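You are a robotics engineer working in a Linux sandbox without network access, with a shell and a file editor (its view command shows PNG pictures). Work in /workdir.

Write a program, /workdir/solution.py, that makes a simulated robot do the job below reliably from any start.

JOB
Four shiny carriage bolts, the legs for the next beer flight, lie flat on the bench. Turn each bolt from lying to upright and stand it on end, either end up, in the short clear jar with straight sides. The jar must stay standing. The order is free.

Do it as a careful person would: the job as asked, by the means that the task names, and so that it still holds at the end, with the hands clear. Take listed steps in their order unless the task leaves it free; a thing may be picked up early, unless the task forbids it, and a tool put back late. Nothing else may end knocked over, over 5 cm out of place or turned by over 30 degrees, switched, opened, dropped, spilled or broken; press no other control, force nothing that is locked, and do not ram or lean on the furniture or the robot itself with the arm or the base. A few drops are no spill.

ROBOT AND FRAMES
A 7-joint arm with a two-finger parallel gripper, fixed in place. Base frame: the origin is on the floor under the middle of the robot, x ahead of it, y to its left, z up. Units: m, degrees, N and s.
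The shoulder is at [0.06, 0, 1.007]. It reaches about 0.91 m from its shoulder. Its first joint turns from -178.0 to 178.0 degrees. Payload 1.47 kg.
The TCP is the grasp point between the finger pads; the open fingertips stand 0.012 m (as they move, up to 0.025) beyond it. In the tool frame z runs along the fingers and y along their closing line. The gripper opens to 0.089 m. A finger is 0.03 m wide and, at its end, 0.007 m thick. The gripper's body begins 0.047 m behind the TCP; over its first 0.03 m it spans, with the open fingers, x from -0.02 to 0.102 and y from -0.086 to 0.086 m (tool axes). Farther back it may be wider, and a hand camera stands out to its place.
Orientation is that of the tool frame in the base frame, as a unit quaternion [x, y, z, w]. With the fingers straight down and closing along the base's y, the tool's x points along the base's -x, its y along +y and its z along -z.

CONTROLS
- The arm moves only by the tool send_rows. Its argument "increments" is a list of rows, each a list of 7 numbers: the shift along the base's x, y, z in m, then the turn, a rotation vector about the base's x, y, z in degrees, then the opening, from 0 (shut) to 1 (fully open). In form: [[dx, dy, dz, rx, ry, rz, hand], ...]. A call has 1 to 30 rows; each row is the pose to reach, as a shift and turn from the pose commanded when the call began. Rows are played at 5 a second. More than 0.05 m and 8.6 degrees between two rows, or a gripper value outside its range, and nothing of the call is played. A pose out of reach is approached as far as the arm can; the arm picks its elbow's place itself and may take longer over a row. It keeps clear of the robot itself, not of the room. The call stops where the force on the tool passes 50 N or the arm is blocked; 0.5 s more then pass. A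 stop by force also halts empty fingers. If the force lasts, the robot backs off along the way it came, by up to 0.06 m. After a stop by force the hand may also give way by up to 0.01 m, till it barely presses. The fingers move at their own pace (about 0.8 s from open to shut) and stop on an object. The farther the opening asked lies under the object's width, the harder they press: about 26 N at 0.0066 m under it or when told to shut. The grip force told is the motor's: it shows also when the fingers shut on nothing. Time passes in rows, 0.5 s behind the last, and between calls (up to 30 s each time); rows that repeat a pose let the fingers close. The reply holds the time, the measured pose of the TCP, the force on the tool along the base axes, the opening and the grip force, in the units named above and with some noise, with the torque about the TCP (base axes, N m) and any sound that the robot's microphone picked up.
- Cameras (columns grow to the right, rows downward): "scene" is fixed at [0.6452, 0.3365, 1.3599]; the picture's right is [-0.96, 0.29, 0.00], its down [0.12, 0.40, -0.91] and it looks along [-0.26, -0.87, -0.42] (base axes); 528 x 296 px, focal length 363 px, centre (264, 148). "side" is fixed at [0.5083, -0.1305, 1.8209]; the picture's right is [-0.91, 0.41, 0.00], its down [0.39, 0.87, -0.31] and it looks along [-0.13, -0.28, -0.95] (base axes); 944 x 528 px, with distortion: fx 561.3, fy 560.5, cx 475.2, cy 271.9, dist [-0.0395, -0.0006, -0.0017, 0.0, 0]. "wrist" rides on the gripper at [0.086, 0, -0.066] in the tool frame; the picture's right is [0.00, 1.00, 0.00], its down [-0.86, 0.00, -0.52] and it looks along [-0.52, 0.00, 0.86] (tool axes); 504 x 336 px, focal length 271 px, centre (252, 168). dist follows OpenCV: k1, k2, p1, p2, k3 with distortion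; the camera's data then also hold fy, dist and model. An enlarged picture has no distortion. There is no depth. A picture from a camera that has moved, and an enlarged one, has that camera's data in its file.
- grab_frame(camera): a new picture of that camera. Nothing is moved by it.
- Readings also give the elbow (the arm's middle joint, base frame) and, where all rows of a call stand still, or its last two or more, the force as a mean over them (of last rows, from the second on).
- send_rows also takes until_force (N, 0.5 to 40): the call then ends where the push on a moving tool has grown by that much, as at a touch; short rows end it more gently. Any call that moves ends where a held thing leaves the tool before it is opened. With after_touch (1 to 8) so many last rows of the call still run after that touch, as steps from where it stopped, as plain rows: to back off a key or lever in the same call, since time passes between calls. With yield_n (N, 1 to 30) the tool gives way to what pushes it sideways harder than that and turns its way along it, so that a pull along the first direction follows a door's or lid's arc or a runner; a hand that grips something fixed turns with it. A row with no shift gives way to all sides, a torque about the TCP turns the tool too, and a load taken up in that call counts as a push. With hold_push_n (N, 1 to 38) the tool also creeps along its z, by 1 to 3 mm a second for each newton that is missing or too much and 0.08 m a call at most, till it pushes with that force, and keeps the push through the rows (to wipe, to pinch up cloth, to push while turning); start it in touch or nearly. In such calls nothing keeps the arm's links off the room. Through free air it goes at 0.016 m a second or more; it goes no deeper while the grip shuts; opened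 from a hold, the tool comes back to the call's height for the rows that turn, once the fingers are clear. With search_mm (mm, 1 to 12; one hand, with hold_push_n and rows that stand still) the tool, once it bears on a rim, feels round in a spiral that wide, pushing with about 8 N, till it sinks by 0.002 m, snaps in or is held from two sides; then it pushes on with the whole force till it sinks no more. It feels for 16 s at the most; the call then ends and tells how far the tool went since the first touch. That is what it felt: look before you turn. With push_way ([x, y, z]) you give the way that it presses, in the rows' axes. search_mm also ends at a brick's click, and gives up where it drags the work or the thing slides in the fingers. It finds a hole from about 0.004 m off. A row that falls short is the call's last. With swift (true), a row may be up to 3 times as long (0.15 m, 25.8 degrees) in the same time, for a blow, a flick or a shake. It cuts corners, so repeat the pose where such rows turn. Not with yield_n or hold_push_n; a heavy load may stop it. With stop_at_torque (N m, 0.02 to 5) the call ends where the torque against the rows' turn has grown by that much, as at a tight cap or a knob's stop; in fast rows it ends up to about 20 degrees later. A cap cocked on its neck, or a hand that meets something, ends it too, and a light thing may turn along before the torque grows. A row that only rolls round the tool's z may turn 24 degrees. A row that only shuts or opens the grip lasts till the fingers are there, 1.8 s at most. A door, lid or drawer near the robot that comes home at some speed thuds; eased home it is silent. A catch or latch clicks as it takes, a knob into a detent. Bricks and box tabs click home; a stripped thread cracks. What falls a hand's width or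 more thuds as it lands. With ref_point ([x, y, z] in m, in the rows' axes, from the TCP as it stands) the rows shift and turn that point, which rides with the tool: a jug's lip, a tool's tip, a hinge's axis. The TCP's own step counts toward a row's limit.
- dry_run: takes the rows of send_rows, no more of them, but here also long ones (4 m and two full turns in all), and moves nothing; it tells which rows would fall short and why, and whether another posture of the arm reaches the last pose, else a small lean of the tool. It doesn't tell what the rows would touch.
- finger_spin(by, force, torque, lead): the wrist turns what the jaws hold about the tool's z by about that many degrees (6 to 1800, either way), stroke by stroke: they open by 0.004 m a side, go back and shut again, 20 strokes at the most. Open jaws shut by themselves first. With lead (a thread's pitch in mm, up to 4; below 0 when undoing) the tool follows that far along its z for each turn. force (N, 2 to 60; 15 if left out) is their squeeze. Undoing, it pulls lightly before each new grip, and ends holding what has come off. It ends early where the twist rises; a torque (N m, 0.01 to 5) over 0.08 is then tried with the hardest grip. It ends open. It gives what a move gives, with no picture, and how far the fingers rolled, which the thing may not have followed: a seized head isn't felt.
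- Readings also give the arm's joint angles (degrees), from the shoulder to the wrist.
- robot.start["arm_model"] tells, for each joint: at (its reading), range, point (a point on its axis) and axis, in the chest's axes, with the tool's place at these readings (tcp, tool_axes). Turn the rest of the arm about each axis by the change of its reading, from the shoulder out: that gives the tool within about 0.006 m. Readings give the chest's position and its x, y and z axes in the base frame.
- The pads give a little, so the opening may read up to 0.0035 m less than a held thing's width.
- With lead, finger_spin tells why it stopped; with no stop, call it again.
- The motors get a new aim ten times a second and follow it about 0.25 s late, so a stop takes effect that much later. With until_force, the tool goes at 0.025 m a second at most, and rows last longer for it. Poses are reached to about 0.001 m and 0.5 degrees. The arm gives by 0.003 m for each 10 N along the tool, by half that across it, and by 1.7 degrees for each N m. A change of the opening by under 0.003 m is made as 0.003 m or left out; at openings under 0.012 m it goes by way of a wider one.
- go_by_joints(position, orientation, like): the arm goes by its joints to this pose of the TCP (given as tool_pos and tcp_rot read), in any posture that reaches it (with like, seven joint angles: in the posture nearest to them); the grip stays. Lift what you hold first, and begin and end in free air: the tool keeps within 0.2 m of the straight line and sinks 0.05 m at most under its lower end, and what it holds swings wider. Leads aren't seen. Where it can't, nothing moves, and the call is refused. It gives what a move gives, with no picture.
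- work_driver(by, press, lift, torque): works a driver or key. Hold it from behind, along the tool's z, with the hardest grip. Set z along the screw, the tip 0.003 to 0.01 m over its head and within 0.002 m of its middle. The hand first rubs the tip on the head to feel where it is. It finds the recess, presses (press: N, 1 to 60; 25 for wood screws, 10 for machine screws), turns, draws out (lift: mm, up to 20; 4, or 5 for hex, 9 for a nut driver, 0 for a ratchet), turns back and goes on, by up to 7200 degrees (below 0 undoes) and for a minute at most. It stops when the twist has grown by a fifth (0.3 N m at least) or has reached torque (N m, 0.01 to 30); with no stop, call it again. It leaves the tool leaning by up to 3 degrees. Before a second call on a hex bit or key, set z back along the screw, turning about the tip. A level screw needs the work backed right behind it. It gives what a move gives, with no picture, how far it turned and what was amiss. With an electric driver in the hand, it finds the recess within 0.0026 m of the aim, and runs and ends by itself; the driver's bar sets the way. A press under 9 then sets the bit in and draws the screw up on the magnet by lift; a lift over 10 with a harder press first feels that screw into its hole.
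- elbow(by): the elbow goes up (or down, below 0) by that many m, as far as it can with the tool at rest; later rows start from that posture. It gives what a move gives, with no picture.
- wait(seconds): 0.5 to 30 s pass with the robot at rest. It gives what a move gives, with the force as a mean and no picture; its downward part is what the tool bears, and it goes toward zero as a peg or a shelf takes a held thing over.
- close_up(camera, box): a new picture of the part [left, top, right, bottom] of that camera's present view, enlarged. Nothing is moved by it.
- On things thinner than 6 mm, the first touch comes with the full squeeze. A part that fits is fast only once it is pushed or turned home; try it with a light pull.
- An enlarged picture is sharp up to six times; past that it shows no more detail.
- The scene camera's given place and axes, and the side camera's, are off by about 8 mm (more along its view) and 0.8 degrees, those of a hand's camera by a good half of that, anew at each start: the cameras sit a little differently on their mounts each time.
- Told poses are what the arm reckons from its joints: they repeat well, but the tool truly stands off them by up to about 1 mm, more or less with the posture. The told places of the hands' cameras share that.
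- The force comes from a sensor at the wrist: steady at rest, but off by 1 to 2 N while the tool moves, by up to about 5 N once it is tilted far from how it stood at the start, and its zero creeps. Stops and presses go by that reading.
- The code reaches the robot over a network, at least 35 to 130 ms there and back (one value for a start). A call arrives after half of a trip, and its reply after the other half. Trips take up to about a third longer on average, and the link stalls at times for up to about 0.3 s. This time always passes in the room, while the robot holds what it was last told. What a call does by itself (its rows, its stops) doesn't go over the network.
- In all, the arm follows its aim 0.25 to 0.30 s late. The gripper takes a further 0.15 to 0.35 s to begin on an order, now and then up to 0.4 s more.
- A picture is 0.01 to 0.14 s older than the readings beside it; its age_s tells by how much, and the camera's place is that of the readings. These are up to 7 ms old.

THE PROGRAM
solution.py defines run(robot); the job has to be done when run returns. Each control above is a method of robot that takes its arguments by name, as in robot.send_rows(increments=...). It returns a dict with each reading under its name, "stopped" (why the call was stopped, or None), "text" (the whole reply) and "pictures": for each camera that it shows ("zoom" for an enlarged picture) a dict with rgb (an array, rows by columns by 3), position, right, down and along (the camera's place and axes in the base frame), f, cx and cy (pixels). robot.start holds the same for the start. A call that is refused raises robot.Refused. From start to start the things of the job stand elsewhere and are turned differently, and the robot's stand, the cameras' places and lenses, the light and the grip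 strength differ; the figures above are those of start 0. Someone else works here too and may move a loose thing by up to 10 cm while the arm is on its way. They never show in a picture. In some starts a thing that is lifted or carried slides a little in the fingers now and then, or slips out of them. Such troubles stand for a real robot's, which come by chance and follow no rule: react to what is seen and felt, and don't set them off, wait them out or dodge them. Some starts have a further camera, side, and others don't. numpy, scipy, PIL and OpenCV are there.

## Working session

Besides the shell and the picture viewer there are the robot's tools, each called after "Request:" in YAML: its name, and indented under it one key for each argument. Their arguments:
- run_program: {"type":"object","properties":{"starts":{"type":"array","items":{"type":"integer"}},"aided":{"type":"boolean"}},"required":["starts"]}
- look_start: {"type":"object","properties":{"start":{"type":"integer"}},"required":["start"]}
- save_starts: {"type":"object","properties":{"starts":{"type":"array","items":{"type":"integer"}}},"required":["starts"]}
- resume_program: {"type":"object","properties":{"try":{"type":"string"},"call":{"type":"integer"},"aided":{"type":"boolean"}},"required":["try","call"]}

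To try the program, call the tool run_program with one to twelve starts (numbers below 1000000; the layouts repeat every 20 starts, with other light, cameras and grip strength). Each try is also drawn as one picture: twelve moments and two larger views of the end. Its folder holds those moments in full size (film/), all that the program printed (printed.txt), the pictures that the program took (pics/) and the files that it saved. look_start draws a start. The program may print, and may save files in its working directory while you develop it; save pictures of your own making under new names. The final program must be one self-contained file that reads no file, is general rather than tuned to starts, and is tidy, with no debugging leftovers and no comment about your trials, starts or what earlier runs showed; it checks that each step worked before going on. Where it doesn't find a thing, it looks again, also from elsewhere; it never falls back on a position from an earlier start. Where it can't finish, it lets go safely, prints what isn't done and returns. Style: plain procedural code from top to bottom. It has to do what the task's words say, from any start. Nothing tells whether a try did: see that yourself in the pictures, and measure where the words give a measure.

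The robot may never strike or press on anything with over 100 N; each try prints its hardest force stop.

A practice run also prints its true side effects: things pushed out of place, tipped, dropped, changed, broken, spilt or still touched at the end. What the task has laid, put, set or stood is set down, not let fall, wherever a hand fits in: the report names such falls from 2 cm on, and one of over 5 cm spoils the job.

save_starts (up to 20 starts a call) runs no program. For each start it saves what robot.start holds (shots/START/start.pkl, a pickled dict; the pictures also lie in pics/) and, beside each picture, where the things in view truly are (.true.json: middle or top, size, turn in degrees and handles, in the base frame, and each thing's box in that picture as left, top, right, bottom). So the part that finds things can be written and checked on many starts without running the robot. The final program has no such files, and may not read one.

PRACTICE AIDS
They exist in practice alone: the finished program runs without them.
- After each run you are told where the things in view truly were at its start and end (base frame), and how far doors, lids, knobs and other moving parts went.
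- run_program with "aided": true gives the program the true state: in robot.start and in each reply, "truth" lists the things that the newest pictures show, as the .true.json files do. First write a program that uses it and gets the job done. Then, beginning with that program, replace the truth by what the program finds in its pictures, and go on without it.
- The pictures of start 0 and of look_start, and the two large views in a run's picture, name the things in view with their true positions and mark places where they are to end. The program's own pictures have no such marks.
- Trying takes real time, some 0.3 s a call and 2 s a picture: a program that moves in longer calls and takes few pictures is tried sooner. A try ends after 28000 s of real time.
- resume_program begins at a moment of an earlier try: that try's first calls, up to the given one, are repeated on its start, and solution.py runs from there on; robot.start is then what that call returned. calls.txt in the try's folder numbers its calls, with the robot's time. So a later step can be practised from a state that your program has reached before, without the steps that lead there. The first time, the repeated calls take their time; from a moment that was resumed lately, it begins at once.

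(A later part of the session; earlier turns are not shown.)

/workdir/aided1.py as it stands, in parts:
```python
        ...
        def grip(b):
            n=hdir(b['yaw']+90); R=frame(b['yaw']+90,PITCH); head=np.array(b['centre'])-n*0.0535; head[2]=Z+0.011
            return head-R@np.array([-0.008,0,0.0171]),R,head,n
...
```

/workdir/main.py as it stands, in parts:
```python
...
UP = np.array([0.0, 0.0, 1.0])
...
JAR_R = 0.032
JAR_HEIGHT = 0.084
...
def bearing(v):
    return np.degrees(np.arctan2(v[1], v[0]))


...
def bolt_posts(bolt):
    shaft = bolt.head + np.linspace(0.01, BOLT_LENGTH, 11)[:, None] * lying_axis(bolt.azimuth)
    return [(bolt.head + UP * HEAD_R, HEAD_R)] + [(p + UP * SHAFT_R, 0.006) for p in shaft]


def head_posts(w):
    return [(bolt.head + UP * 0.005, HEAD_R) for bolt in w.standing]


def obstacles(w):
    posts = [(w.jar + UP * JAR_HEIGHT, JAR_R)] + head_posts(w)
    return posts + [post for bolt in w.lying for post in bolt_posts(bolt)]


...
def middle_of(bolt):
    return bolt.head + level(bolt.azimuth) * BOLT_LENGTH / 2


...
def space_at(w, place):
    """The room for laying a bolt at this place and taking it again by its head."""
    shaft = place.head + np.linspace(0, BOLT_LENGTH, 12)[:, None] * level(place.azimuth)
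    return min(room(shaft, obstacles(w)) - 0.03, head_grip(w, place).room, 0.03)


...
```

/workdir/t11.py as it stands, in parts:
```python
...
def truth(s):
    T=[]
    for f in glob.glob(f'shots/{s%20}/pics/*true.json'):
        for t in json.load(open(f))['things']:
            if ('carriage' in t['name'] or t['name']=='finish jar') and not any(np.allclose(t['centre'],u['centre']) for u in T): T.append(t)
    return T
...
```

```bash
cd /workdir && sed -n 330,760p main.py
```

```text
            axis = lying_axis(azimuth)

    line = wave[core][:, crest].mean(1)
    stretch = np.arange(0.9, 1.1, 0.0005)
    tone = np.abs(np.exp(2j * np.pi * np.outer(stretch - 1, s[core]) / THREAD_PITCH) @ line)
    beside = min(np.median(thread[core][:, side * t > 0.007]) for side in (-1, 1))
    log('    fit_lying', middle, 'snr', round(strength / (beside + 1e-9), 1), 'tone', round(tone.max() / np.abs(line).sum(), 2), 'len', run[-1] - run[0], 'stretch', stretch[tone.argmax()])  #D
    if (strength < 4 * beside or tone.max() < 0.8 * np.abs(line).sum()
            or abs((run[-1] - run[0]) * stretch[tone.argmax()] - THREAD_LENGTH) > 0.008):
        return None
    head = middle + level(azimuth) * (tip - BOLT_LENGTH)
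    return SimpleNamespace(head=at_height(head, bench + HEAD_R), azimuth=wrap(azimuth),
                           bench=bench + (cam.place[2] - middle[2]) * (1 - stretch[tone.argmax()]))


def middle_of(bolt):
    return bolt.head + level(bolt.azimuth) * BOLT_LENGTH / 2


def inspect_bolt(w, cam, middle, azimuth):
    corners = [middle + a * level(azimuth) + b * level(azimuth + 90)
               for a in (-0.075, 0.075) for b in (-0.02, 0.02)]
    return fit_lying(enlarge(w, cam, corners), middle, azimuth, w.bench)


def fit_held(cam, hold):
    """The bolt's line in the tool frame, or None if no thread is seen.

    The thread is finer in the picture where it is farther away, which gives the line's depth.
    """
    def way(angle):
        return np.stack([np.sin(angle), np.zeros_like(angle), np.cos(angle)], -1)

    angle = np.arctan2(hold.axis[0], hold.axis[2])
    s, t = np.arange(0.018, 0.10, 0.0002), np.arange(-0.014, 0.0141, 0.0002)
    start = hold.head * [1, 0, 1]
    s = s[in_view(cam, start + s[:, None] * way(angle), 2)]
    if len(s) < 150:
        return None
    strip = sample(cam, start + s[:, None, None] * way(angle) + t[:, None] * TOOL_Y)
    thread = np.max([np.abs(thread_wave(strip, s * k)) for k in (0.85, 1, 1.15)], 0)
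    offset, slope = middle_line(thread, s, t)
    points = start + s[:, None] * way(angle) + (offset + slope * s)[:, None] * TOOL_Y
    ripple = sample(cam, points[:, None] + t[np.abs(t) < 0.002, None] * TOOL_Y).mean(1)
    ripple -= ndimage.gaussian_filter1d(ripple, 6)
    ripple /= np.sqrt(ndimage.gaussian_filter1d(ripple ** 2, 15) / 2) + 1e-4
    rays = (points - cam.place).T

    def tone(angle, depth):
        normal = way(angle - np.pi / 2)
        distance = normal @ (start - cam.place) + depth - 0.0028    # to the thread's near side
        along = distance[..., None] * (way(angle) @ rays) / (normal @ rays)
        return np.abs((np.exp(2j * np.pi * along / THREAD_PITCH) * ripple).mean(-1))

    depth = 0.0
    for span in (1, 0.04):
        angles, depths = (g.ravel() for g in np.meshgrid(
            angle + span * np.radians(np.linspace(-25, 25, 101)),
            depth + span * np.linspace(-0.01, 0.01, 51)))
        tones = tone(angles, depths)
        angle, depth = angles[tones.argmax()], depths[tones.argmax()]
    log('    held angle', round(np.degrees(angle), 1), 'depth', depth, 'y', offset, slope, 'tone', round(tones.max(), 2))  #D
    if tones.max() < 0.55:
        return None
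    return SimpleNamespace(head=start + depth * way(angle - np.pi / 2) + offset * TOOL_Y,
                           axis=unit(way(angle) + slope * TOOL_Y), gap=hold.gap)


# ---------------------------------------------------------------- the jar in pictures

def jar_scores(cam, middle, half, step, bench):
    """For each place of a square on the bench, how well the jar's rings would fit the edges."""
    score = 0
    for radius, height in JAR_RINGS:
        plan, points = plan_view(cam, middle, half, step, bench + height)
        gx, gy = slopes(plan, 0.8)
        strength = (1 - 1 / (1 + (gx ** 2 + gy ** 2) / 0.008 ** 2)) * in_view(cam, points)
        n = int(radius / step) + 3
        y, x = np.mgrid[-n:n + 1, -n:n + 1]
        ring = np.exp(-(np.hypot(x, y) - radius / step) ** 2)
        ring /= ring.sum() * 4 * len(JAR_RINGS)
        edge_angle, ring_angle = np.arctan2(gy, gx), np.arctan2(y, x)
        score += sum(cv2.filter2D(strength * wave(k * edge_angle), -1, ring * wave(k * ring_angle))
                     for k in (2, 4, 6, 8) for wave in (np.cos, np.sin))
    return score, points


def jar_guesses(cam, bench):
    score, points = jar_scores(cam, cam.place, cam.place[2] - bench, 0.002, bench)
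    score[apart(points, SHOULDER) > 0.8] = 0
    log('  jar guesses', np.array([score[i] for i in peaks(score, 21, 0.12, 3)]).round(2))  #D
    return [at_height(points[i], bench) for i in peaks(score, 21, 0.12, 3)]


def bolts_in_jar(cam, jar, expected):
    """The bolts in the jar, by the outlines of their heads. Unexpected ones have to be plainer."""
    way, lean, skew, slack = (g.ravel() for g in np.meshgrid(
        np.arange(0, 360, 1.5), np.radians([3, 7, 11, 16, 21, 25, 29]), [-30, 0, 30],
        np.arange(-0.0028, 0.0022, 0.0007)))
    upward = level(way + skew) * np.sin(lean)[:, None] + UP * np.cos(lean)[:, None]
    rest = jar + level(way) * (MOUTH_R - SHAFT_R + slack)[:, None] + UP * JAR_HEIGHT
    tip = rest - upward * (JAR_HEIGHT - JAR_FLOOR) / upward[:, 2:]
    head = tip + upward * BOLT_LENGTH
    across = level(way + skew + 90)
    circle = level(np.arange(0, 360, 9.0))[:, :2] * (HEAD_R - 0.0002)
    uv = project(cam, head[:, None] + circle @ np.stack([across, np.cross(upward, across)], 1))

    edges = np.array([np.subtract(slopes(cam.image, 1.5), slopes(cam.image, 4.5)),
                      np.subtract(slopes(cam.tint, 2.25), slopes(cam.tint, 6))])
    busy = ndimage.gaussian_filter(1 - 1 / (1 + (edges[0] ** 2).sum(0) / 0.014 ** 2), 2)
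    gx, gy = (np.array([pixels(edge, uv) for edge in edges[:, k]]) for k in (0, 1))
    run = np.roll(uv, 1, 1) - np.roll(uv, -1, 1)
    power = (gx ** 2 + gy ** 2).sum(0) + 1e-12
    agreement = ((gx * run[..., 1] - gy * run[..., 0]) ** 2).sum(0) / (run ** 2).sum(-1) / power
    score = (agreement ** 6 * power / (power + 0.003 ** 2)).mean(1)
    score -= 0.7 * pixels(busy, 0.75 * uv + 0.25 * uv.mean(1, keepdims=True)).mean(1)

    bolts = []
    while len(bolts) < BOLTS and score.max() > (0.34 if len(bolts) < expected else 0.47):
        best = score.argmax()
        log('    head', round(score[best], 2), 'r', apart(head[best], jar), 'az', round(bearing(head[best] - jar)), 'lean', round(np.degrees(lean[best])))  #D
        bolts.append(SimpleNamespace(head=head[best], tip=tip[best]))
        score[apart(head, head[best]) < 0.017] = 0
    return bolts


def inspect_jar(w, cam, guess):
    """The jar's place near this guess and the bolts in it, or None if it isn't there."""
    box = [guess + level(a) * r + UP * z for a in range(0, 360, 45)
           for r, z in ((0.045, 0), (0.052, 0.115))]
    close = enlarge(w, cam, box)
    score, points = jar_scores(close, guess, 0.055, 0.0004, w.bench)
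    score[apart(points, guess) > 0.015] = 0
    jar = at_height(points[np.unravel_index(score.argmax(), score.shape)], w.bench)
    bolts = bolts_in_jar(close, jar, w.placed) if score.max() > 0.12 else []
    log('    jar', jar, 'score', round(score.max(), 2), len(bolts))  #D
    return (jar, bolts) if score.max() > 0.22 - 0.02 * max(len(bolts), w.placed) else None


def spot_jar(w, cam):
    for guess in jar_guesses(cam, w.bench):
        seen = inspect_jar(w, cam, guess)
        if seen:
            return seen
    return None


# ---------------------------------------------------------------- moving

def tool_pose(w):
    return np.array(w.now["tool_pos"]), Rotation.from_quat(w.now["tcp_rot"]).as_matrix()


def holding(w):
    return w.hold is not None and abs(w.now["finger_gap"] - w.hold.gap) < 0.004


def move(w, p, R, step=0.03, touch=None):
    """Goes straight to a pose. With touch (N) it ends at a push, and then gives True."""
    guard = {"until_force": touch} if touch else {}
    while True:
        p0, R0 = tool_pose(w)
        whole = np.r_[p - p0, Rotation.from_matrix(R @ R0.T).as_rotvec(degrees=True)]
        n = int(max(np.linalg.norm(whole[:3]) / step, np.linalg.norm(whole[3:]) / 6)) + 1
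        rows = [[*(whole * min(k / n, 1)).tolist(), w.opening] for k in range(1, n + 2)]
        w.now = w.robot.send_rows(increments=rows[:30], **guard)
        if w.now["stopped"]: log('  stop', w.now['t'], w.now['stopped'][:150], w.now['tool_pos'], w.now['contact_force'])  #D
        if w.hold is not None and (not holding(w) or "left the tool" in str(w.now["stopped"])):
            raise Setback("the bolt has left the fingers")
        if w.now["stopped"]:
            if touch:
                return True
            raise Setback(w.now["stopped"])
        if n <= 30 or "out of reach" in w.now["text"]:
            break
    p0, R0 = tool_pose(w)
    if np.linalg.norm(p - p0) > 0.008 or Rotation.from_matrix(R @ R0.T).magnitude() > 0.07:
        log('  short', w.now['text'][:600])  #D
        raise Setback("the arm fell short of its pose")
    return False


def set_gap(w, gap):
    w.opening = gap / FULL_GAP
    w.now = w.robot.send_rows(increments=[[0, 0, 0, 0, 0, 0, w.opening]] * 4)


def rise(w, height):
    """Goes straight up to this height over the bench, if the TCP is lower."""
    p, R = tool_pose(w)
    if p[2] < w.bench + height - 0.01:
        move(w, at_height(p, w.bench + height), R, step=0.02)


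def lower(w, p, R, beyond):
    """Goes down to a pose and up to beyond past it, till a touch. Gives the height left to it."""
    for goal, step, touch in ((p + UP * 0.012, 0.02, 4), (p - UP * beyond, 0.0015, 2.5)):
        touched_at = np.inf
        while tool_pose(w)[0][2] > goal[2] and move(w, goal, R, step, touch):
            height = tool_pose(w)[0][2] - p[2]
            if height < 0.004 or height > touched_at - 0.003:
                return height
            touched_at = height     # an early touch has to be felt twice
            move(w, tool_pose(w)[0] + UP * 0.004, R)
            step = 0.002
    return tool_pose(w)[0][2] - p[2]


def view_pose(w, spot, height, pitch=PICK_PITCH, turn=0):
    """The tool pose that puts the camera at this height straight over a spot of the bench."""
    R = tool_axes(bearing(spot - SHOULDER) + turn, pitch)
    return at_height(spot, w.bench + height) - R @ w.eye.place, R


def view_from(w, spot, height, pitch=PICK_PITCH, turn=0):
    move(w, *view_pose(w, spot, height, pitch, turn))
    return take_picture(w)


def turning_place(w, toward):
    """A place beside the jar, on the side of toward, where the hand has room to turn over."""
    place = w.jar + 0.1 * level(bearing(toward - w.jar))
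    radius = np.clip(apart(place, SHOULDER), 0.33, 0.56)
    return at_height(SHOULDER + radius * level(bearing(place - SHOULDER)), w.bench + TURN_HEIGHT)


def point_down(w):
    """Lifts the hand clear and, if it lies level, turns it back to fingers down."""
    R = tool_pose(w)[1]
    if R[2, 2] < -0.8:
        rise(w, CARRY_HEIGHT)
        return
    rise(w, TURN_HEIGHT)
    move(w, w.turn_at, R)
    move(w, w.turn_at, tool_axes(yaw_of(R), 90))
    move(w, w.turn_at, tool_axes(bearing(w.turn_at - SHOULDER), 85))


def take_plain_posture(w):
    """Goes high over the bench, with the elbow up and the camera outward."""
    rise(w, TURN_HEIGHT)
    p, R = view_pose(w, SHOULDER + 0.5 * level(w.heading), SURVEY_HEIGHT, SURVEY_PITCH)
    w.now = w.robot.go_by_joints(position=p.tolist(),
                                 orientation=Rotation.from_matrix(R).as_quat().tolist(),
                                 like=[float(w.heading), -10, 0, 100, 0, 65, 0])


# ---------------------------------------------------------------- finding things

def first_heading(w):
    """The direction in which the fixed camera sees the bench best."""
    cam = camera_of(w.robot.start["pictures"]["scene"])
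    ways = level(np.arange(-180, 180, 3.0))
    points = np.vstack([at_height(SHOULDER, w.bench) + ways * r for r in (0.4, 0.5, 0.6, 0.7)])
    weight = in_view(cam, points) / np.linalg.norm(points - cam.place, axis=1) ** 3
    return bearing(weight @ (points - SHOULDER))


def get_ready(w):
    """Turns to the bench, and finds how the camera sits on the hand."""
    w.heading = first_heading(w)
    take_plain_posture(w)
    set_gap(w, FULL_GAP)
    for turn in (0, -15, 15, -30, 30):
        cam = view_from(w, SHOULDER + 0.55 * level(w.heading + turn), SURVEY_HEIGHT, SURVEY_PITCH)
        mount = fit_mount(in_tool_frame(w, cam), w.now["finger_gap"])
        if mount is not None:
            w.mount = mount
            return
    raise Setback("the fingers can't be made out in the wrist camera")


def refine_mount(w, bolt):
    """Finds the camera's tilt on the hand: seen from all sides, a bolt has to keep its place."""
    middle, sightings = middle_of(bolt), []
    for height, turn in ((0.38, 0), (LOOK_HEIGHT, -65), (LOOK_HEIGHT, 0), (LOOK_HEIGHT, 65)):
        if in_reach(*view_pose(w, middle, height, turn=turn)):
            cam = view_from(w, middle, height, turn=turn)
            seen = inspect_bolt(w, cam, middle, bolt.azimuth)
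            if seen is None:
                return
            scale = (cam.place[2] - seen.bench) / (cam.place[2] - w.bench)
            sightings.append((cam, cam.axes @ (middle_of(seen) - cam.place) * scale))
    if len(sightings) < 3:
        return
    fingertips = np.array([[0, -0.048, 0.012], [0, 0.048, 0.012]])

    def scatter(change):
        places = [shifted(cam, change).place + offset @ shifted(cam, change).axes
                  for cam, offset in sightings]
        return (places - np.mean(places, 0)).ravel()

    def misfit(change):
        eye = shifted(in_tool_frame(w, cam), w.mount)
        drift = project(shifted(eye, change), fingertips) - project(eye, fingertips)
        return np.r_[scatter(change) / 0.0004, drift.ravel() / 0.2,
                     (w.mount + change) / np.repeat([0.005, 0.008], 3)]

    change = least_squares(misfit, np.zeros(6), loss="soft_l1", x_scale=0.004).x
    log('refine', (w.mount + change) * 1000, np.abs(scatter(0 * change)).max(), np.abs(scatter(change)).max())  #D
    if np.abs(scatter(change)).max() < 0.002:
        w.mount, w.mount_refined = w.mount + change, True


def note_bolts(w, cam):
    """Adds the lying bolts of this picture that aren't known yet."""
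    for middle, azimuth in bolt_guesses(cam, w.bench):
        if len(w.lying) + len(w.standing) >= BOLTS:
            return
        if all(apart(middle, middle_of(known)) > 0.015 for known in w.lying):
            bolt = inspect_bolt(w, cam, middle, azimuth)
            if bolt and all(apart(bolt.head, known.head) > 0.012 for known in w.lying):
                log('  bolt', bolt.head, round(bolt.azimuth, 1), bolt.bench)  #D
                w.lying.append(bolt)


def survey(w):
    """Looks over the bench from one place after another till the jar and all bolts are known."""
    set_gap(w, 0.01)
    for turn, radius in ((0, 0.55), (-12, 0.42), (12, 0.42), (22, 0.55), (-22, 0.55), (-40, 0.48),
                         (-60, 0.45), (0, 0.48), (40, 0.48), (60, 0.45), (0, 0.6)):
        log('survey', turn, radius, w.heading)  #D
        cam = view_from(w, SHOULDER + radius * level(w.heading + turn), SURVEY_HEIGHT, SURVEY_PITCH)
        first_sight = not w.lying and not w.places
        note_bolts(w, cam)
        if first_sight and w.lying:
            w.heading = bearing(np.mean([middle_of(bolt) for bolt in w.lying], 0) - SHOULDER)
            w.bench = np.median([bolt.bench for bolt in w.lying])
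        if w.jar is None:
            w.jar, w.standing = spot_jar(w, cam) or (None, w.standing)
        if w.jar is not None and len(w.lying) + len(w.standing) >= BOLTS:
            return


def look_at_jar(w, aside=0.0):
    """Finds the jar anew from close by, from beside it by aside. Follows it if it was moved."""
    height = LOOK_HEIGHT
    for _ in range(6):
        cam = view_from(w, w.jar + aside * level(bearing(w.jar - SHOULDER) + 90), height)
        seen = inspect_jar(w, cam, at_height(w.jar, w.bench)) or spot_jar(w, cam)
        if seen:
            moved = apart(seen[0], w.jar)
            w.jar, w.standing = seen
            if moved < 0.006 and height == LOOK_HEIGHT:
                return
            height = LOOK_HEIGHT
        elif height == LOOK_HEIGHT:
            height = 0.36
        else:
            aside = -aside or 0.06
    w.jar = None
    raise Setback("the jar isn't where it was")


def look_at_bolt(w, bolt):
    """Finds a lying bolt anew from close by."""
    cam = view_from(w, middle_of(bolt), LOOK_HEIGHT)
    seen = inspect_bolt(w, cam, middle_of(bolt), bolt.azimuth)
    if seen is None:
        raise Setback("a bolt isn't where it was")
    log('  close', seen.head, round(seen.azimuth, 1), seen.bench, 'moved', apart(seen.head, bolt.head))  #D
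    return seen


# ---------------------------------------------------------------- picking up and laying down

def finger_depth(pitch):
    """How far the lowest corner of a finger lies under the TCP."""
    return 0.013 * abs(np.cos(np.radians(pitch))) + 0.0215 * np.sin(np.radians(pitch)) + 0.0035


def plan_grip(w, bolt, along, yaw, pitch):
    """A grip at along from the head, with the fingers on the bench, and the room that it has."""
    R, axis = tool_axes(yaw, pitch), lying_axis(bolt.azimuth)
    point = at_height(bolt.head, w.bench + HEAD_R) + along * axis
    x = -0.016 * np.cos(np.radians(pitch))
    z = (point[2] - w.bench - finger_depth(pitch) - x * R[2, 0]) / R[2, 2]
    p = point - R @ [x, 0, z]
    hold = SimpleNamespace(head=np.array([x, 0, z + 0.0015]) - along * axis @ R, axis=axis @ R,
                           gap=2 * SHAFT_R if along else 2 * HEAD_R)
    others = [other for other in w.lying if apart(other.head, bolt.head) > 0.012]
    space = room(p + HAND @ R.T, obstacles(SimpleNamespace(**{**vars(w), "lying": others})))
    reachable = (abs(wrap(yaw - bearing(p - SHOULDER))) < 100 and in_reach(p, R)
                 and in_reach(at_height(p, w.bench + CARRY_HEIGHT), R))
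    return SimpleNamespace(p=p, R=R, pitch=pitch, hold=hold, room=space if reachable else -1)


def head_grip(w, bolt):
    return plan_grip(w, bolt, 0, bolt.azimuth, PICK_PITCH)


def shaft_grip(w, bolt):
    """The grip on the shaft that has room enough and is nearest to the bolt's balance point."""
    def worth(along, flip, pitch):
        space = plan_grip(w, bolt, along, bolt.azimuth + flip, pitch).room
        return min(space, 0.015) - 0.1 * abs(along - 0.05) - 1e-4 * abs(pitch - 90) - 1e-5 * flip

    along, flip, pitch = max(((along, flip, pitch) for along in np.arange(0.03, 0.095, 0.01)
                              for flip in (0, 180) for pitch in (90, 70, 110)),
                             key=lambda choice: worth(*choice))
    return plan_grip(w, bolt, along, bolt.azimuth + flip, pitch)


def pick_up(w, bolt, grip):
    """Feels for the bench with the open fingers, shuts them on the bolt and lifts it."""
    w.opening = OPEN_GAP / FULL_GAP
    move(w, at_height(grip.p, w.bench + CARRY_HEIGHT), grip.R)
    height = lower(w, grip.p, grip.R, 0.01)
    log('  touch', height, w.now['joint angles'])  #D
    if abs(height) > 0.007:
        raise Setback(f"the fingers came to rest {height * 1000:.0f} mm off the bench's height")
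    w.bench += height
    move(w, grip.p + UP * (height + 0.0015), grip.R)
    set_gap(w, 0)
    log('  gap', w.now['finger_gap'])  #D
    if abs(w.now["finger_gap"] - grip.hold.gap) > 0.003:
        gap = w.now["finger_gap"]
        set_gap(w, OPEN_GAP)
        raise Setback(f"the fingers shut to {gap * 1000:.0f} mm, which doesn't fit the bolt")
    w.hold = grip.hold
    w.places.append(bolt)
    move(w, grip.p + UP * 0.03, grip.R, step=0.008)
    rise(w, CARRY_HEIGHT)


def space_at(w, place):
    """The room for laying a bolt at this place and taking it again by its head."""
    shaft = place.head + np.linspace(0, BOLT_LENGTH, 12)[:, None] * level(place.azimuth)
    return min(room(shaft, obstacles(w)) - 0.03, head_grip(w, place).room, 0.03)
```

```bash
cd /workdir && sed -n 760,1300p main.py
```

```text
def lay_down(w):
    """Lays the held bolt in the freest of the places where one has lain."""
    p, R = tool_pose(w)
    place = max(w.places, key=lambda place: space_at(w, place) - 0.01 * apart(place.head, p))
    flip = 0 if w.hold.axis[0] > 0 else 180
    outward = bearing(place.head - SHOULDER)
    yaw = outward + np.clip(wrap(place.azimuth + flip - outward), -130, 130)
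    head = at_height(middle_of(place) - level(yaw - flip) * BOLT_LENGTH / 2, w.bench + HEAD_R)
    goal, R_goal = tool_for(w.hold, head, lying_axis(yaw - flip), yaw)
    above = at_height(goal, w.bench + CARRY_HEIGHT)
    halfway = (p + above) / 2
    move(w, halfway, Rotation.from_rotvec(UP * wrap(bearing(halfway - SHOULDER) - yaw_of(R)),
                                          degrees=True).as_matrix() @ R)
    move(w, above, R_goal)
    height = lower(w, goal, R_goal, 0.008)
    log('  laid', height)  #D
    if height > 0.02 and len(w.places) > 1:
        w.places = [other for other in w.places if other is not place]
        raise Setback("something is in the way where the bolt was to be laid")
    w.hold = None
    set_gap(w, OPEN_GAP)
    rise(w, CARRY_HEIGHT)
    return SimpleNamespace(head=head, azimuth=yaw - flip)


def shift_bolt(w, bolt):
    """Lays a bolt whose head can't be got at in a place where a head can."""
    grip = shaft_grip(w, bolt)
    log('  shift', grip.room, grip.pitch, grip.hold.head)  #D
    if grip.room < 0.002 or all(space_at(w, place) < 0.008 for place in w.places):
        raise Setback("there is no room for the hand at a bolt")
    pick_up(w, bolt, grip)
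    w.lying.append(lay_down(w))


# ---------------------------------------------------------------- standing a bolt in the jar

def standing_line(w, way):
    """Tip and upward axis of a bolt that stands in the jar and leans toward the azimuth way."""
    tip = at_height(w.jar, w.bench + JAR_FLOOR) + TIP_RADIUS * level(way)
    return tip, unit(UP + np.tan(np.radians(LEAN)) * level(way))


def standing_pose(w, way, yaw):
    tip, upward = standing_line(w, way)
    return tool_for(w.hold, tip + upward * BOLT_LENGTH, -upward, yaw)


def choose_spot(w, blocked):
    """The way that the bolt is to lean and the hand's yaw, clear of all that is there."""
    # The hand comes in from the side, the more so the nearer the jar is to the robot.
    ahead = bearing(w.jar - SHOULDER) - np.interp(apart(w.jar, SHOULDER), [0.36, 0.6], [85, 60])
    wanted = SPOTS[min(max(len(w.standing), w.placed), BOLTS - 1)]
    share = np.linspace(0, 1, 23)[:, None]
    shafts = [bolt.tip + (bolt.head - bolt.tip) * share for bolt in w.standing
              if apart(bolt.head, w.jar) > 0.029]
    shafts += [tip + upward * BOLT_LENGTH * share for tip, upward in
               (standing_line(w, bearing(bolt.head - w.jar)) for bolt in w.standing
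                if apart(bolt.head, w.jar) <= 0.029)]
    posts = head_posts(w) + [post for bolt in w.lying for post in bolt_posts(bolt)]

    def cost(spot, swing):
        tip, upward = standing_line(w, ahead + spot)
        shaft = tip + upward * BOLT_LENGTH * share
        between = min([np.linalg.norm(shaft[:, None] - other, axis=-1).min() for other in shafts],
                      default=1) - 2 * SHAFT_R
        p, R = standing_pose(w, ahead + spot, ahead + swing + 180)
        tight = max(0, 0.006 - room(p + HAND @ R.T, posts)) + 2 * max(0, 0.0005 - between)
        tried = sum(abs(wrap(ahead + spot - way)) < 25 or abs(wrap(ahead + swing + 180 - yaw)) < 5
                    for way, yaw in blocked)
        reachable = in_reach(p, R) and in_reach(p + UP * HOVER_HEIGHT, R)
        return (1000 * tight + abs(wrap(spot - wanted)) / 10 + abs(swing) / 30 + 20 * tried
                + (0 if reachable else 100))

    spot, swing = min(((spot, swing) for spot in range(-180, 180, 5) for swing in range(-30, 31, 10)),
                      key=lambda choice: cost(*choice))
    log('  spot', spot, swing, 'cost', cost(spot, swing), 'way', ahead + spot)  #D
    return ahead + spot, ahead + swing + 180


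def measure_hold(w):
    """Finds how the bolt lies in the fingers now. Gives how far its tip is from where it was."""
    for _ in range(2):
        reply = w.robot.close_up(camera="wrist", box=[72, 0, 432, 240])
        cam = shifted(in_tool_frame(w, camera_of(reply["pictures"]["zoom"])), w.mount)
        hold = fit_held(cam, w.hold)
        if hold is not None:
            change = hold.head - w.hold.head + (hold.axis - w.hold.axis) * BOLT_LENGTH
            w.hold = hold
            return np.linalg.norm(change)
    raise Setback("the bolt's thread can't be seen in the fingers")


def aim_over_jar(w, way, yaw):
    """Turns the held bolt upright and brings it over its spot. Gives the pose at the jar's floor."""
    move(w, w.turn_at, tool_axes(yaw, 90))
    move(w, w.turn_at, standing_pose(w, way, yaw)[1])
    measure_hold(w)
    slid = np.inf
    for _ in range(5):
        p, R = standing_pose(w, way, yaw)
        move(w, p + UP * (HOVER_HEIGHT - JAR_FLOOR), R, step=0.02)
        if slid < 0.002:
            return p, R
        slid = measure_hold(w)
    raise Setback("the bolt keeps sliding in the fingers")


def stand_in_jar(w, origin):
    """Sets the tip of the held bolt, taken from origin, on the jar's floor and lets it go."""
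    blocked, last_place = [], None
    for _ in range(5):
        side = wrap(bearing(origin - SHOULDER) - bearing(w.jar - SHOULDER))
        look_at_jar(w, np.copysign(0.06, side))
        confirmed = last_place is not None and apart(w.jar, last_place) < 0.005
        blocked, last_place = blocked if confirmed else [], w.jar
        measure_hold(w)
        way, yaw = choose_spot(w, blocked)
        w.turn_at = turning_place(w, origin)
        p, R = aim_over_jar(w, way, yaw)
        height = lower(w, p, R, 0.008)
        log('  floor', w.now['t'], height, w.now['joint angles'], w.now['contact_force'])  #D
        if height > (0.008 if len(blocked) < 2 else 0.015):
            print(f"The bolt met something {height * 1000:.0f} mm over the jar's floor.")
            blocked.append((way, yaw))
        elif height < -0.0035 and not confirmed:
            print("The bolt went deeper than the jar's floor; looking for the jar again.")
        else:
            w.hold = None
            set_gap(w, RELEASE_GAP)
            w.placed += 1
            move(w, tool_pose(w)[0] + standing_line(w, way)[1] * 0.04, R, step=0.008)
            point_down(w)
            return
        point_down(w)
    raise Setback("the bolt doesn't go down to the jar's floor")


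# ---------------------------------------------------------------- the job

def do_next_bolt(w):
    """Takes the bolt with the most room at its head to the jar, or to a better place."""
    bolt = max(w.lying, key=lambda bolt: min(head_grip(w, bolt).room, 0.05)
               - 0.01 * apart(bolt.head, w.jar))
    w.lying = [other for other in w.lying if other is not bolt]
    w.opening = OPEN_GAP / FULL_GAP
    if abs(w.now["joint angles"][2]) > 20:      # the elbow has wandered to one side
        take_plain_posture(w)
        log('  posture', w.now['t'], w.now['joint angles'])  #D
    bolt = look_at_bolt(w, bolt)
    grip = head_grip(w, bolt)
    log('bolt', w.now['t'], bolt.head, 'room', grip.room)  #D
    if grip.room < 0.008:
        shift_bolt(w, bolt)
        return
    pick_up(w, bolt, grip)
    stand_in_jar(w, bolt.head)
    look_at_jar(w)


def recover(w):
    """After a setback: gets the hand up and empty. A bolt still held is laid back."""
    if not holding(w):
        w.hold = None
        set_gap(w, OPEN_GAP)
    point_down(w)
    if w.hold is not None:
        lay_down(w)
    take_plain_posture(w)
    w.lying = []
    if w.jar is not None:
        look_at_jar(w)


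def do_job(w):
    """Works till all bolts are seen in the jar, or no more is found, or too much went wrong."""
    troubled = False
    for _ in range(20):
        try:
            if troubled:
                recover(w)
                troubled = False
            if len(w.standing) == BOLTS:
                return
            if w.jar is None or not w.lying:
                survey(w)
                if w.jar is None or not w.lying:
                    return
                for bolt in sorted(w.lying, key=lambda bolt: apart(bolt.head, SHOULDER)):
                    if not w.mount_refined:
                        refine_mount(w, bolt)
                look_at_jar(w)
            do_next_bolt(w)
        except (Setback, w.robot.Refused) as trouble:
            print(f"Setback: {trouble}.")
            log('SETBACK', w.now['t'], trouble)  #D
            troubled = True


def run(robot):
    p, R = np.array(robot.start["tool_pos"]), Rotation.from_quat(robot.start["tcp_rot"]).as_matrix()
    told = camera_of(robot.start["pictures"]["wrist"])
    w = SimpleNamespace(
        robot=robot, now=robot.start, opening=1.0,
        eye=SimpleNamespace(place=(told.place - p) @ R, axes=told.axes @ R),
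        mount=np.zeros(6), mount_refined=False, bench=USUAL_BENCH_HEIGHT, heading=0.0,
        jar=None, lying=[], standing=[], placed=0,
        places=[],                  # where bolts have lain: bench that is known to be bare
        hold=None,                  # the held bolt in the tool frame
        turn_at=None)
    try:
        get_ready(w)
        do_job(w)
        if w.hold is not None:
            recover(w)
        point_down(w)
        rise(w, TURN_HEIGHT)
    except (Setback, robot.Refused) as trouble:
        print(f"Stopped: {trouble}.")
    log('END', w.now['t'], len(w.standing), w.placed)  #D
    if len(w.standing) == BOLTS:
        print("Done: all four bolts stand in the jar.")
    else:
        print(f"Not known to be done: bolts were set down in the jar {w.placed} times, and "
              f"{len(w.standing)} of {BOLTS} are seen standing in it.")
```

```bash
cd /workdir && cat t11.py | head -40; ls shots | head -50
```

```text
import main as m, numpy as np, pickle, json, glob, sys, os, re
from PIL import Image
from types import SimpleNamespace as NS
from scipy.optimize import least_squares
m.LOGF=open('/dev/null','w')
np.set_printoptions(precision=2,suppress=True,linewidth=150)
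def pic(f):
    d=json.load(open(f.replace('.png','.json'))); d['rgb']=np.array(Image.open(f).convert('RGB')); return d
def truth(s):
    T=[]
    for f in glob.glob(f'shots/{s%20}/pics/*true.json'):
        for t in json.load(open(f))['things']:
            if ('carriage' in t['name'] or t['name']=='finish jar') and not any(np.allclose(t['centre'],u['centre']) for u in T): T.append(t)
    return T
st=pickle.load(open('shots/0/start.pkl','rb'))
p,R=np.array(st['tool_pos']),m.Rotation.from_quat(st['tcp_rot']).as_matrix(); told=m.camera_of(st['pictures']['wrist'])
w=NS(eye=NS(place=(told.place-p)@R,axes=told.axes@R))
if __name__=='__main__':
  print(w.eye)
  for run in sys.argv[1:]:
    s=int(run.split('start')[1]); T=truth(s)
    F=sorted(glob.glob(f'runs/{run}/pics/*png'))
    f0=[f for f in F if 'wrist' in f][1]
    mount=m.fit_mount(m.in_tool_frame(w,m.camera_of(pic(f0))),0.0888); print(run,'finger mount',mount*1000)
    obs=[]
    for f in F:
        if 'zoom' not in f: continue
        c0=m.camera_of(pic(f)); cam=m.shifted(c0,mount)
        if cam.axes[2,2]>-0.9: continue
        for t in T:
            if 'bolt' not in t['name']: continue
            c=np.array(t['centre'])
            if np.linalg.norm(m.project(cam,c)-[252,168])>60: continue
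            b=m.fit_lying(cam,c,-45.,0.86)
            if b is None: continue
            ax=m.lying_axis(b.azimuth); ends=np.array([b.head,b.head+ax*0.11])
            tax=m.lying_axis(-45.); th=m.at_height(c,0.871)-0.054*m.level(-45.)
            obs.append((c0,m.project(cam,ends),np.array([th,th+tax*.11]),b.bench,cam))
            print(os.path.basename(f),'err',(b.head-th)*1000, 'in cam', (b.head-th)@cam.axes.T*1000, round(b.azimuth,1), round(b.bench,4), round(cam.place[2],2))
    def res(x): return np.concatenate([((m.project(m.shifted(c0,x),X)-uv)/c0.focal*np.linalg.norm(X-c0.place,axis=1)[:,None]).ravel()*1000 for c0,uv,X,_,_ in obs])
0
1
10
11
12
13
14
15
16
17
18
19
2
3
4
5
6
7
8
9
```

```bash
cd /workdir && cat > t12.py <<'E'
from t11 import *
for s in range(20):
    T=truth(s)
    j=[t for t in T if t['name']=='finish jar']
    b=[t for t in T if 'carriage' in t['name']]
    print(s, 'jar',[np.round(x['centre'][:2],2).tolist() for x in j], [(np.round(x['centre'][:2],2).tolist(), round(x.get('turn',x.get('yaw',0))), round(m.bearing(np.array(x['centre'])-m.SHOULDER))) for x in b])
print(b[0])
E
python3 t12.py
```

```text
0 jar [[0.56, -0.43]] [([0.67, -0.25], -135, -22), ([0.59, -0.33], -135, -32), ([0.4, -0.52], -135, -56), ([0.32, -0.6], -135, -67)]
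1 jar [[0.43, -0.18]] [([0.6, -0.25], -135, -25), ([0.52, -0.33], -135, -36), ([0.33, -0.52], -135, -62), ([0.25, -0.6], -135, -73)]
2 jar [[0.44, -0.17]] [([0.6, -0.18], -135, -18), ([0.52, -0.26], -135, -30), ([0.33, -0.45], -135, -58), ([0.25, -0.53], -135, -70)]
3 jar [[0.14, -0.45]] [([0.57, -0.21], -135, -23), ([0.48, -0.3], -135, -35), ([0.3, -0.48], -135, -64), ([0.21, -0.57], -135, -75)]
4 jar [[0.49, -0.43]] [([0.64, -0.21], -135, -20), ([0.55, -0.3], -135, -31), ([0.37, -0.48], -135, -57), ([0.28, -0.57], -135, -68)]
5 jar [[0.3, -0.31]] [([0.6, -0.18], -135, -18), ([0.52, -0.26], -135, -30), ([0.33, -0.45], -135, -58), ([0.25, -0.53], -135, -70)]
6 jar [[0.44, -0.22]] [([0.64, -0.14], -135, -14), ([0.55, -0.23], -135, -25), ([0.37, -0.41], -135, -53), ([0.28, -0.5], -135, -66)]
7 jar [[0.42, -0.2]] [([0.6, -0.18], -135, -18), ([0.52, -0.26], -135, -30), ([0.33, -0.45], -135, -58), ([0.25, -0.53], -135, -70)]
8 jar [[0.3, -0.36]] [([0.6, -0.25], -135, -25), ([0.52, -0.33], -135, -36), ([0.33, -0.52], -135, -62), ([0.25, -0.6], -135, -73)]
9 jar [[0.49, -0.14]] [([0.67, -0.18], -135, -16), ([0.59, -0.26], -135, -26), ([0.4, -0.45], -135, -52), ([0.32, -0.53], -135, -64)]
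10 jar [[0.42, -0.31]] [([0.64, -0.21], -135, -20), ([0.55, -0.3], -135, -31), ([0.37, -0.48], -135, -57), ([0.28, -0.57], -135, -68)]
11 jar [[0.21, -0.41]] [([0.64, -0.21], -135, -20), ([0.55, -0.3], -135, -31), ([0.37, -0.48], -135, -57), ([0.28, -0.57], -135, -68)]
12 jar [[0.42, -0.28]] [([0.67, -0.25], -135, -22), ([0.59, -0.33], -135, -32), ([0.4, -0.52], -135, -56), ([0.32, -0.6], -135, -67)]
13 jar [[0.25, -0.36]] [([0.67, -0.18], -135, -16), ([0.59, -0.26], -135, -26), ([0.4, -0.45], -135, -52), ([0.32, -0.53], -135, -64)]
14 jar [[0.29, -0.38]] [([0.64, -0.21], -135, -20), ([0.55, -0.3], -135, -31), ([0.37, -0.48], -135, -57), ([0.28, -0.57], -135, -68)]
15 jar [[0.33, -0.21]] [([0.64, -0.14], -135, -14), ([0.55, -0.23], -135, -25), ([0.37, -0.41], -135, -53), ([0.28, -0.5], -135, -66)]
16 jar [[0.48, -0.22]] [([0.64, -0.28], -135, -26), ([0.55, -0.37], -135, -37), ([0.37, -0.55], -135, -61), ([0.28, -0.64], -135, -71)]
17 jar [[0.48, -0.4]] [([0.6, -0.25], -135, -25), ([0.52, -0.33], -135, -36), ([0.33, -0.52], -135, -62), ([0.25, -0.6], -135, -73)]
18 jar [[0.34, -0.34]] [([0.57, -0.21], -135, -23), ([0.48, -0.3], -135, -35), ([0.3, -0.48], -135, -64), ([0.21, -0.57], -135, -75)]
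19 jar [[0.31, -0.38]] [([0.57, -0.21], -135, -23), ([0.48, -0.3], -135, -35), ([0.3, -0.48], -135, -64), ([0.21, -0.57], -135, -75)]
{'name': 'new carriage bolt', 'centre': [0.567, -0.213, 0.868], 'size': [0.022, 0.021, 0.113], 'yaw': -135.0, 'tilt': 87, 'foot_top_z': [0.854, 0.882], 'box': [294, 292, 339, 318]}
```

```bash
cd /workdir && python3 - <<'E'
s=open('main.py').read()
s=s.replace('''    posts = [(w.jar + UP * JAR_HEIGHT, JAR_R)] + head_posts(w)
    return posts + [post for bolt in w.lying for post in bolt_posts(bolt)]''','''    jar = [] if w.jar is None else [(w.jar + UP * JAR_HEIGHT, JAR_R)]
    return jar + head_posts(w) + [post for bolt in w.lying for post in bolt_posts(bolt)]''')
s=s.replace('''    if grip.room < 0.002 or all(space_at(w, place) < 0.008 for place in w.places):
''','''    turned_round = SimpleNamespace(head=2 * middle_of(bolt) - bolt.head, azimuth=bolt.azimuth + 180)
    if space_at(w, turned_round) >= 0.008:
        w.places.append(turned_round)
    if grip.room < 0.002 or all(space_at(w, place) < 0.008 for place in w.places):
''')
s=s.replace('A bolt still held is laid back.','A bolt still held is laid down.')
open('main.py','w').write(s)
E
python3 build.py dev; cat build.py
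```

```text
import sys,re
L=open('/workdir/main.py').read().split('\n')
dev=len(sys.argv)>1
open('/workdir/solution.py','w').write('\n'.join(l for l in L if dev or not l.rstrip().endswith('#D')))
compile(open('/workdir/solution.py').read(),'solution.py','exec')
```

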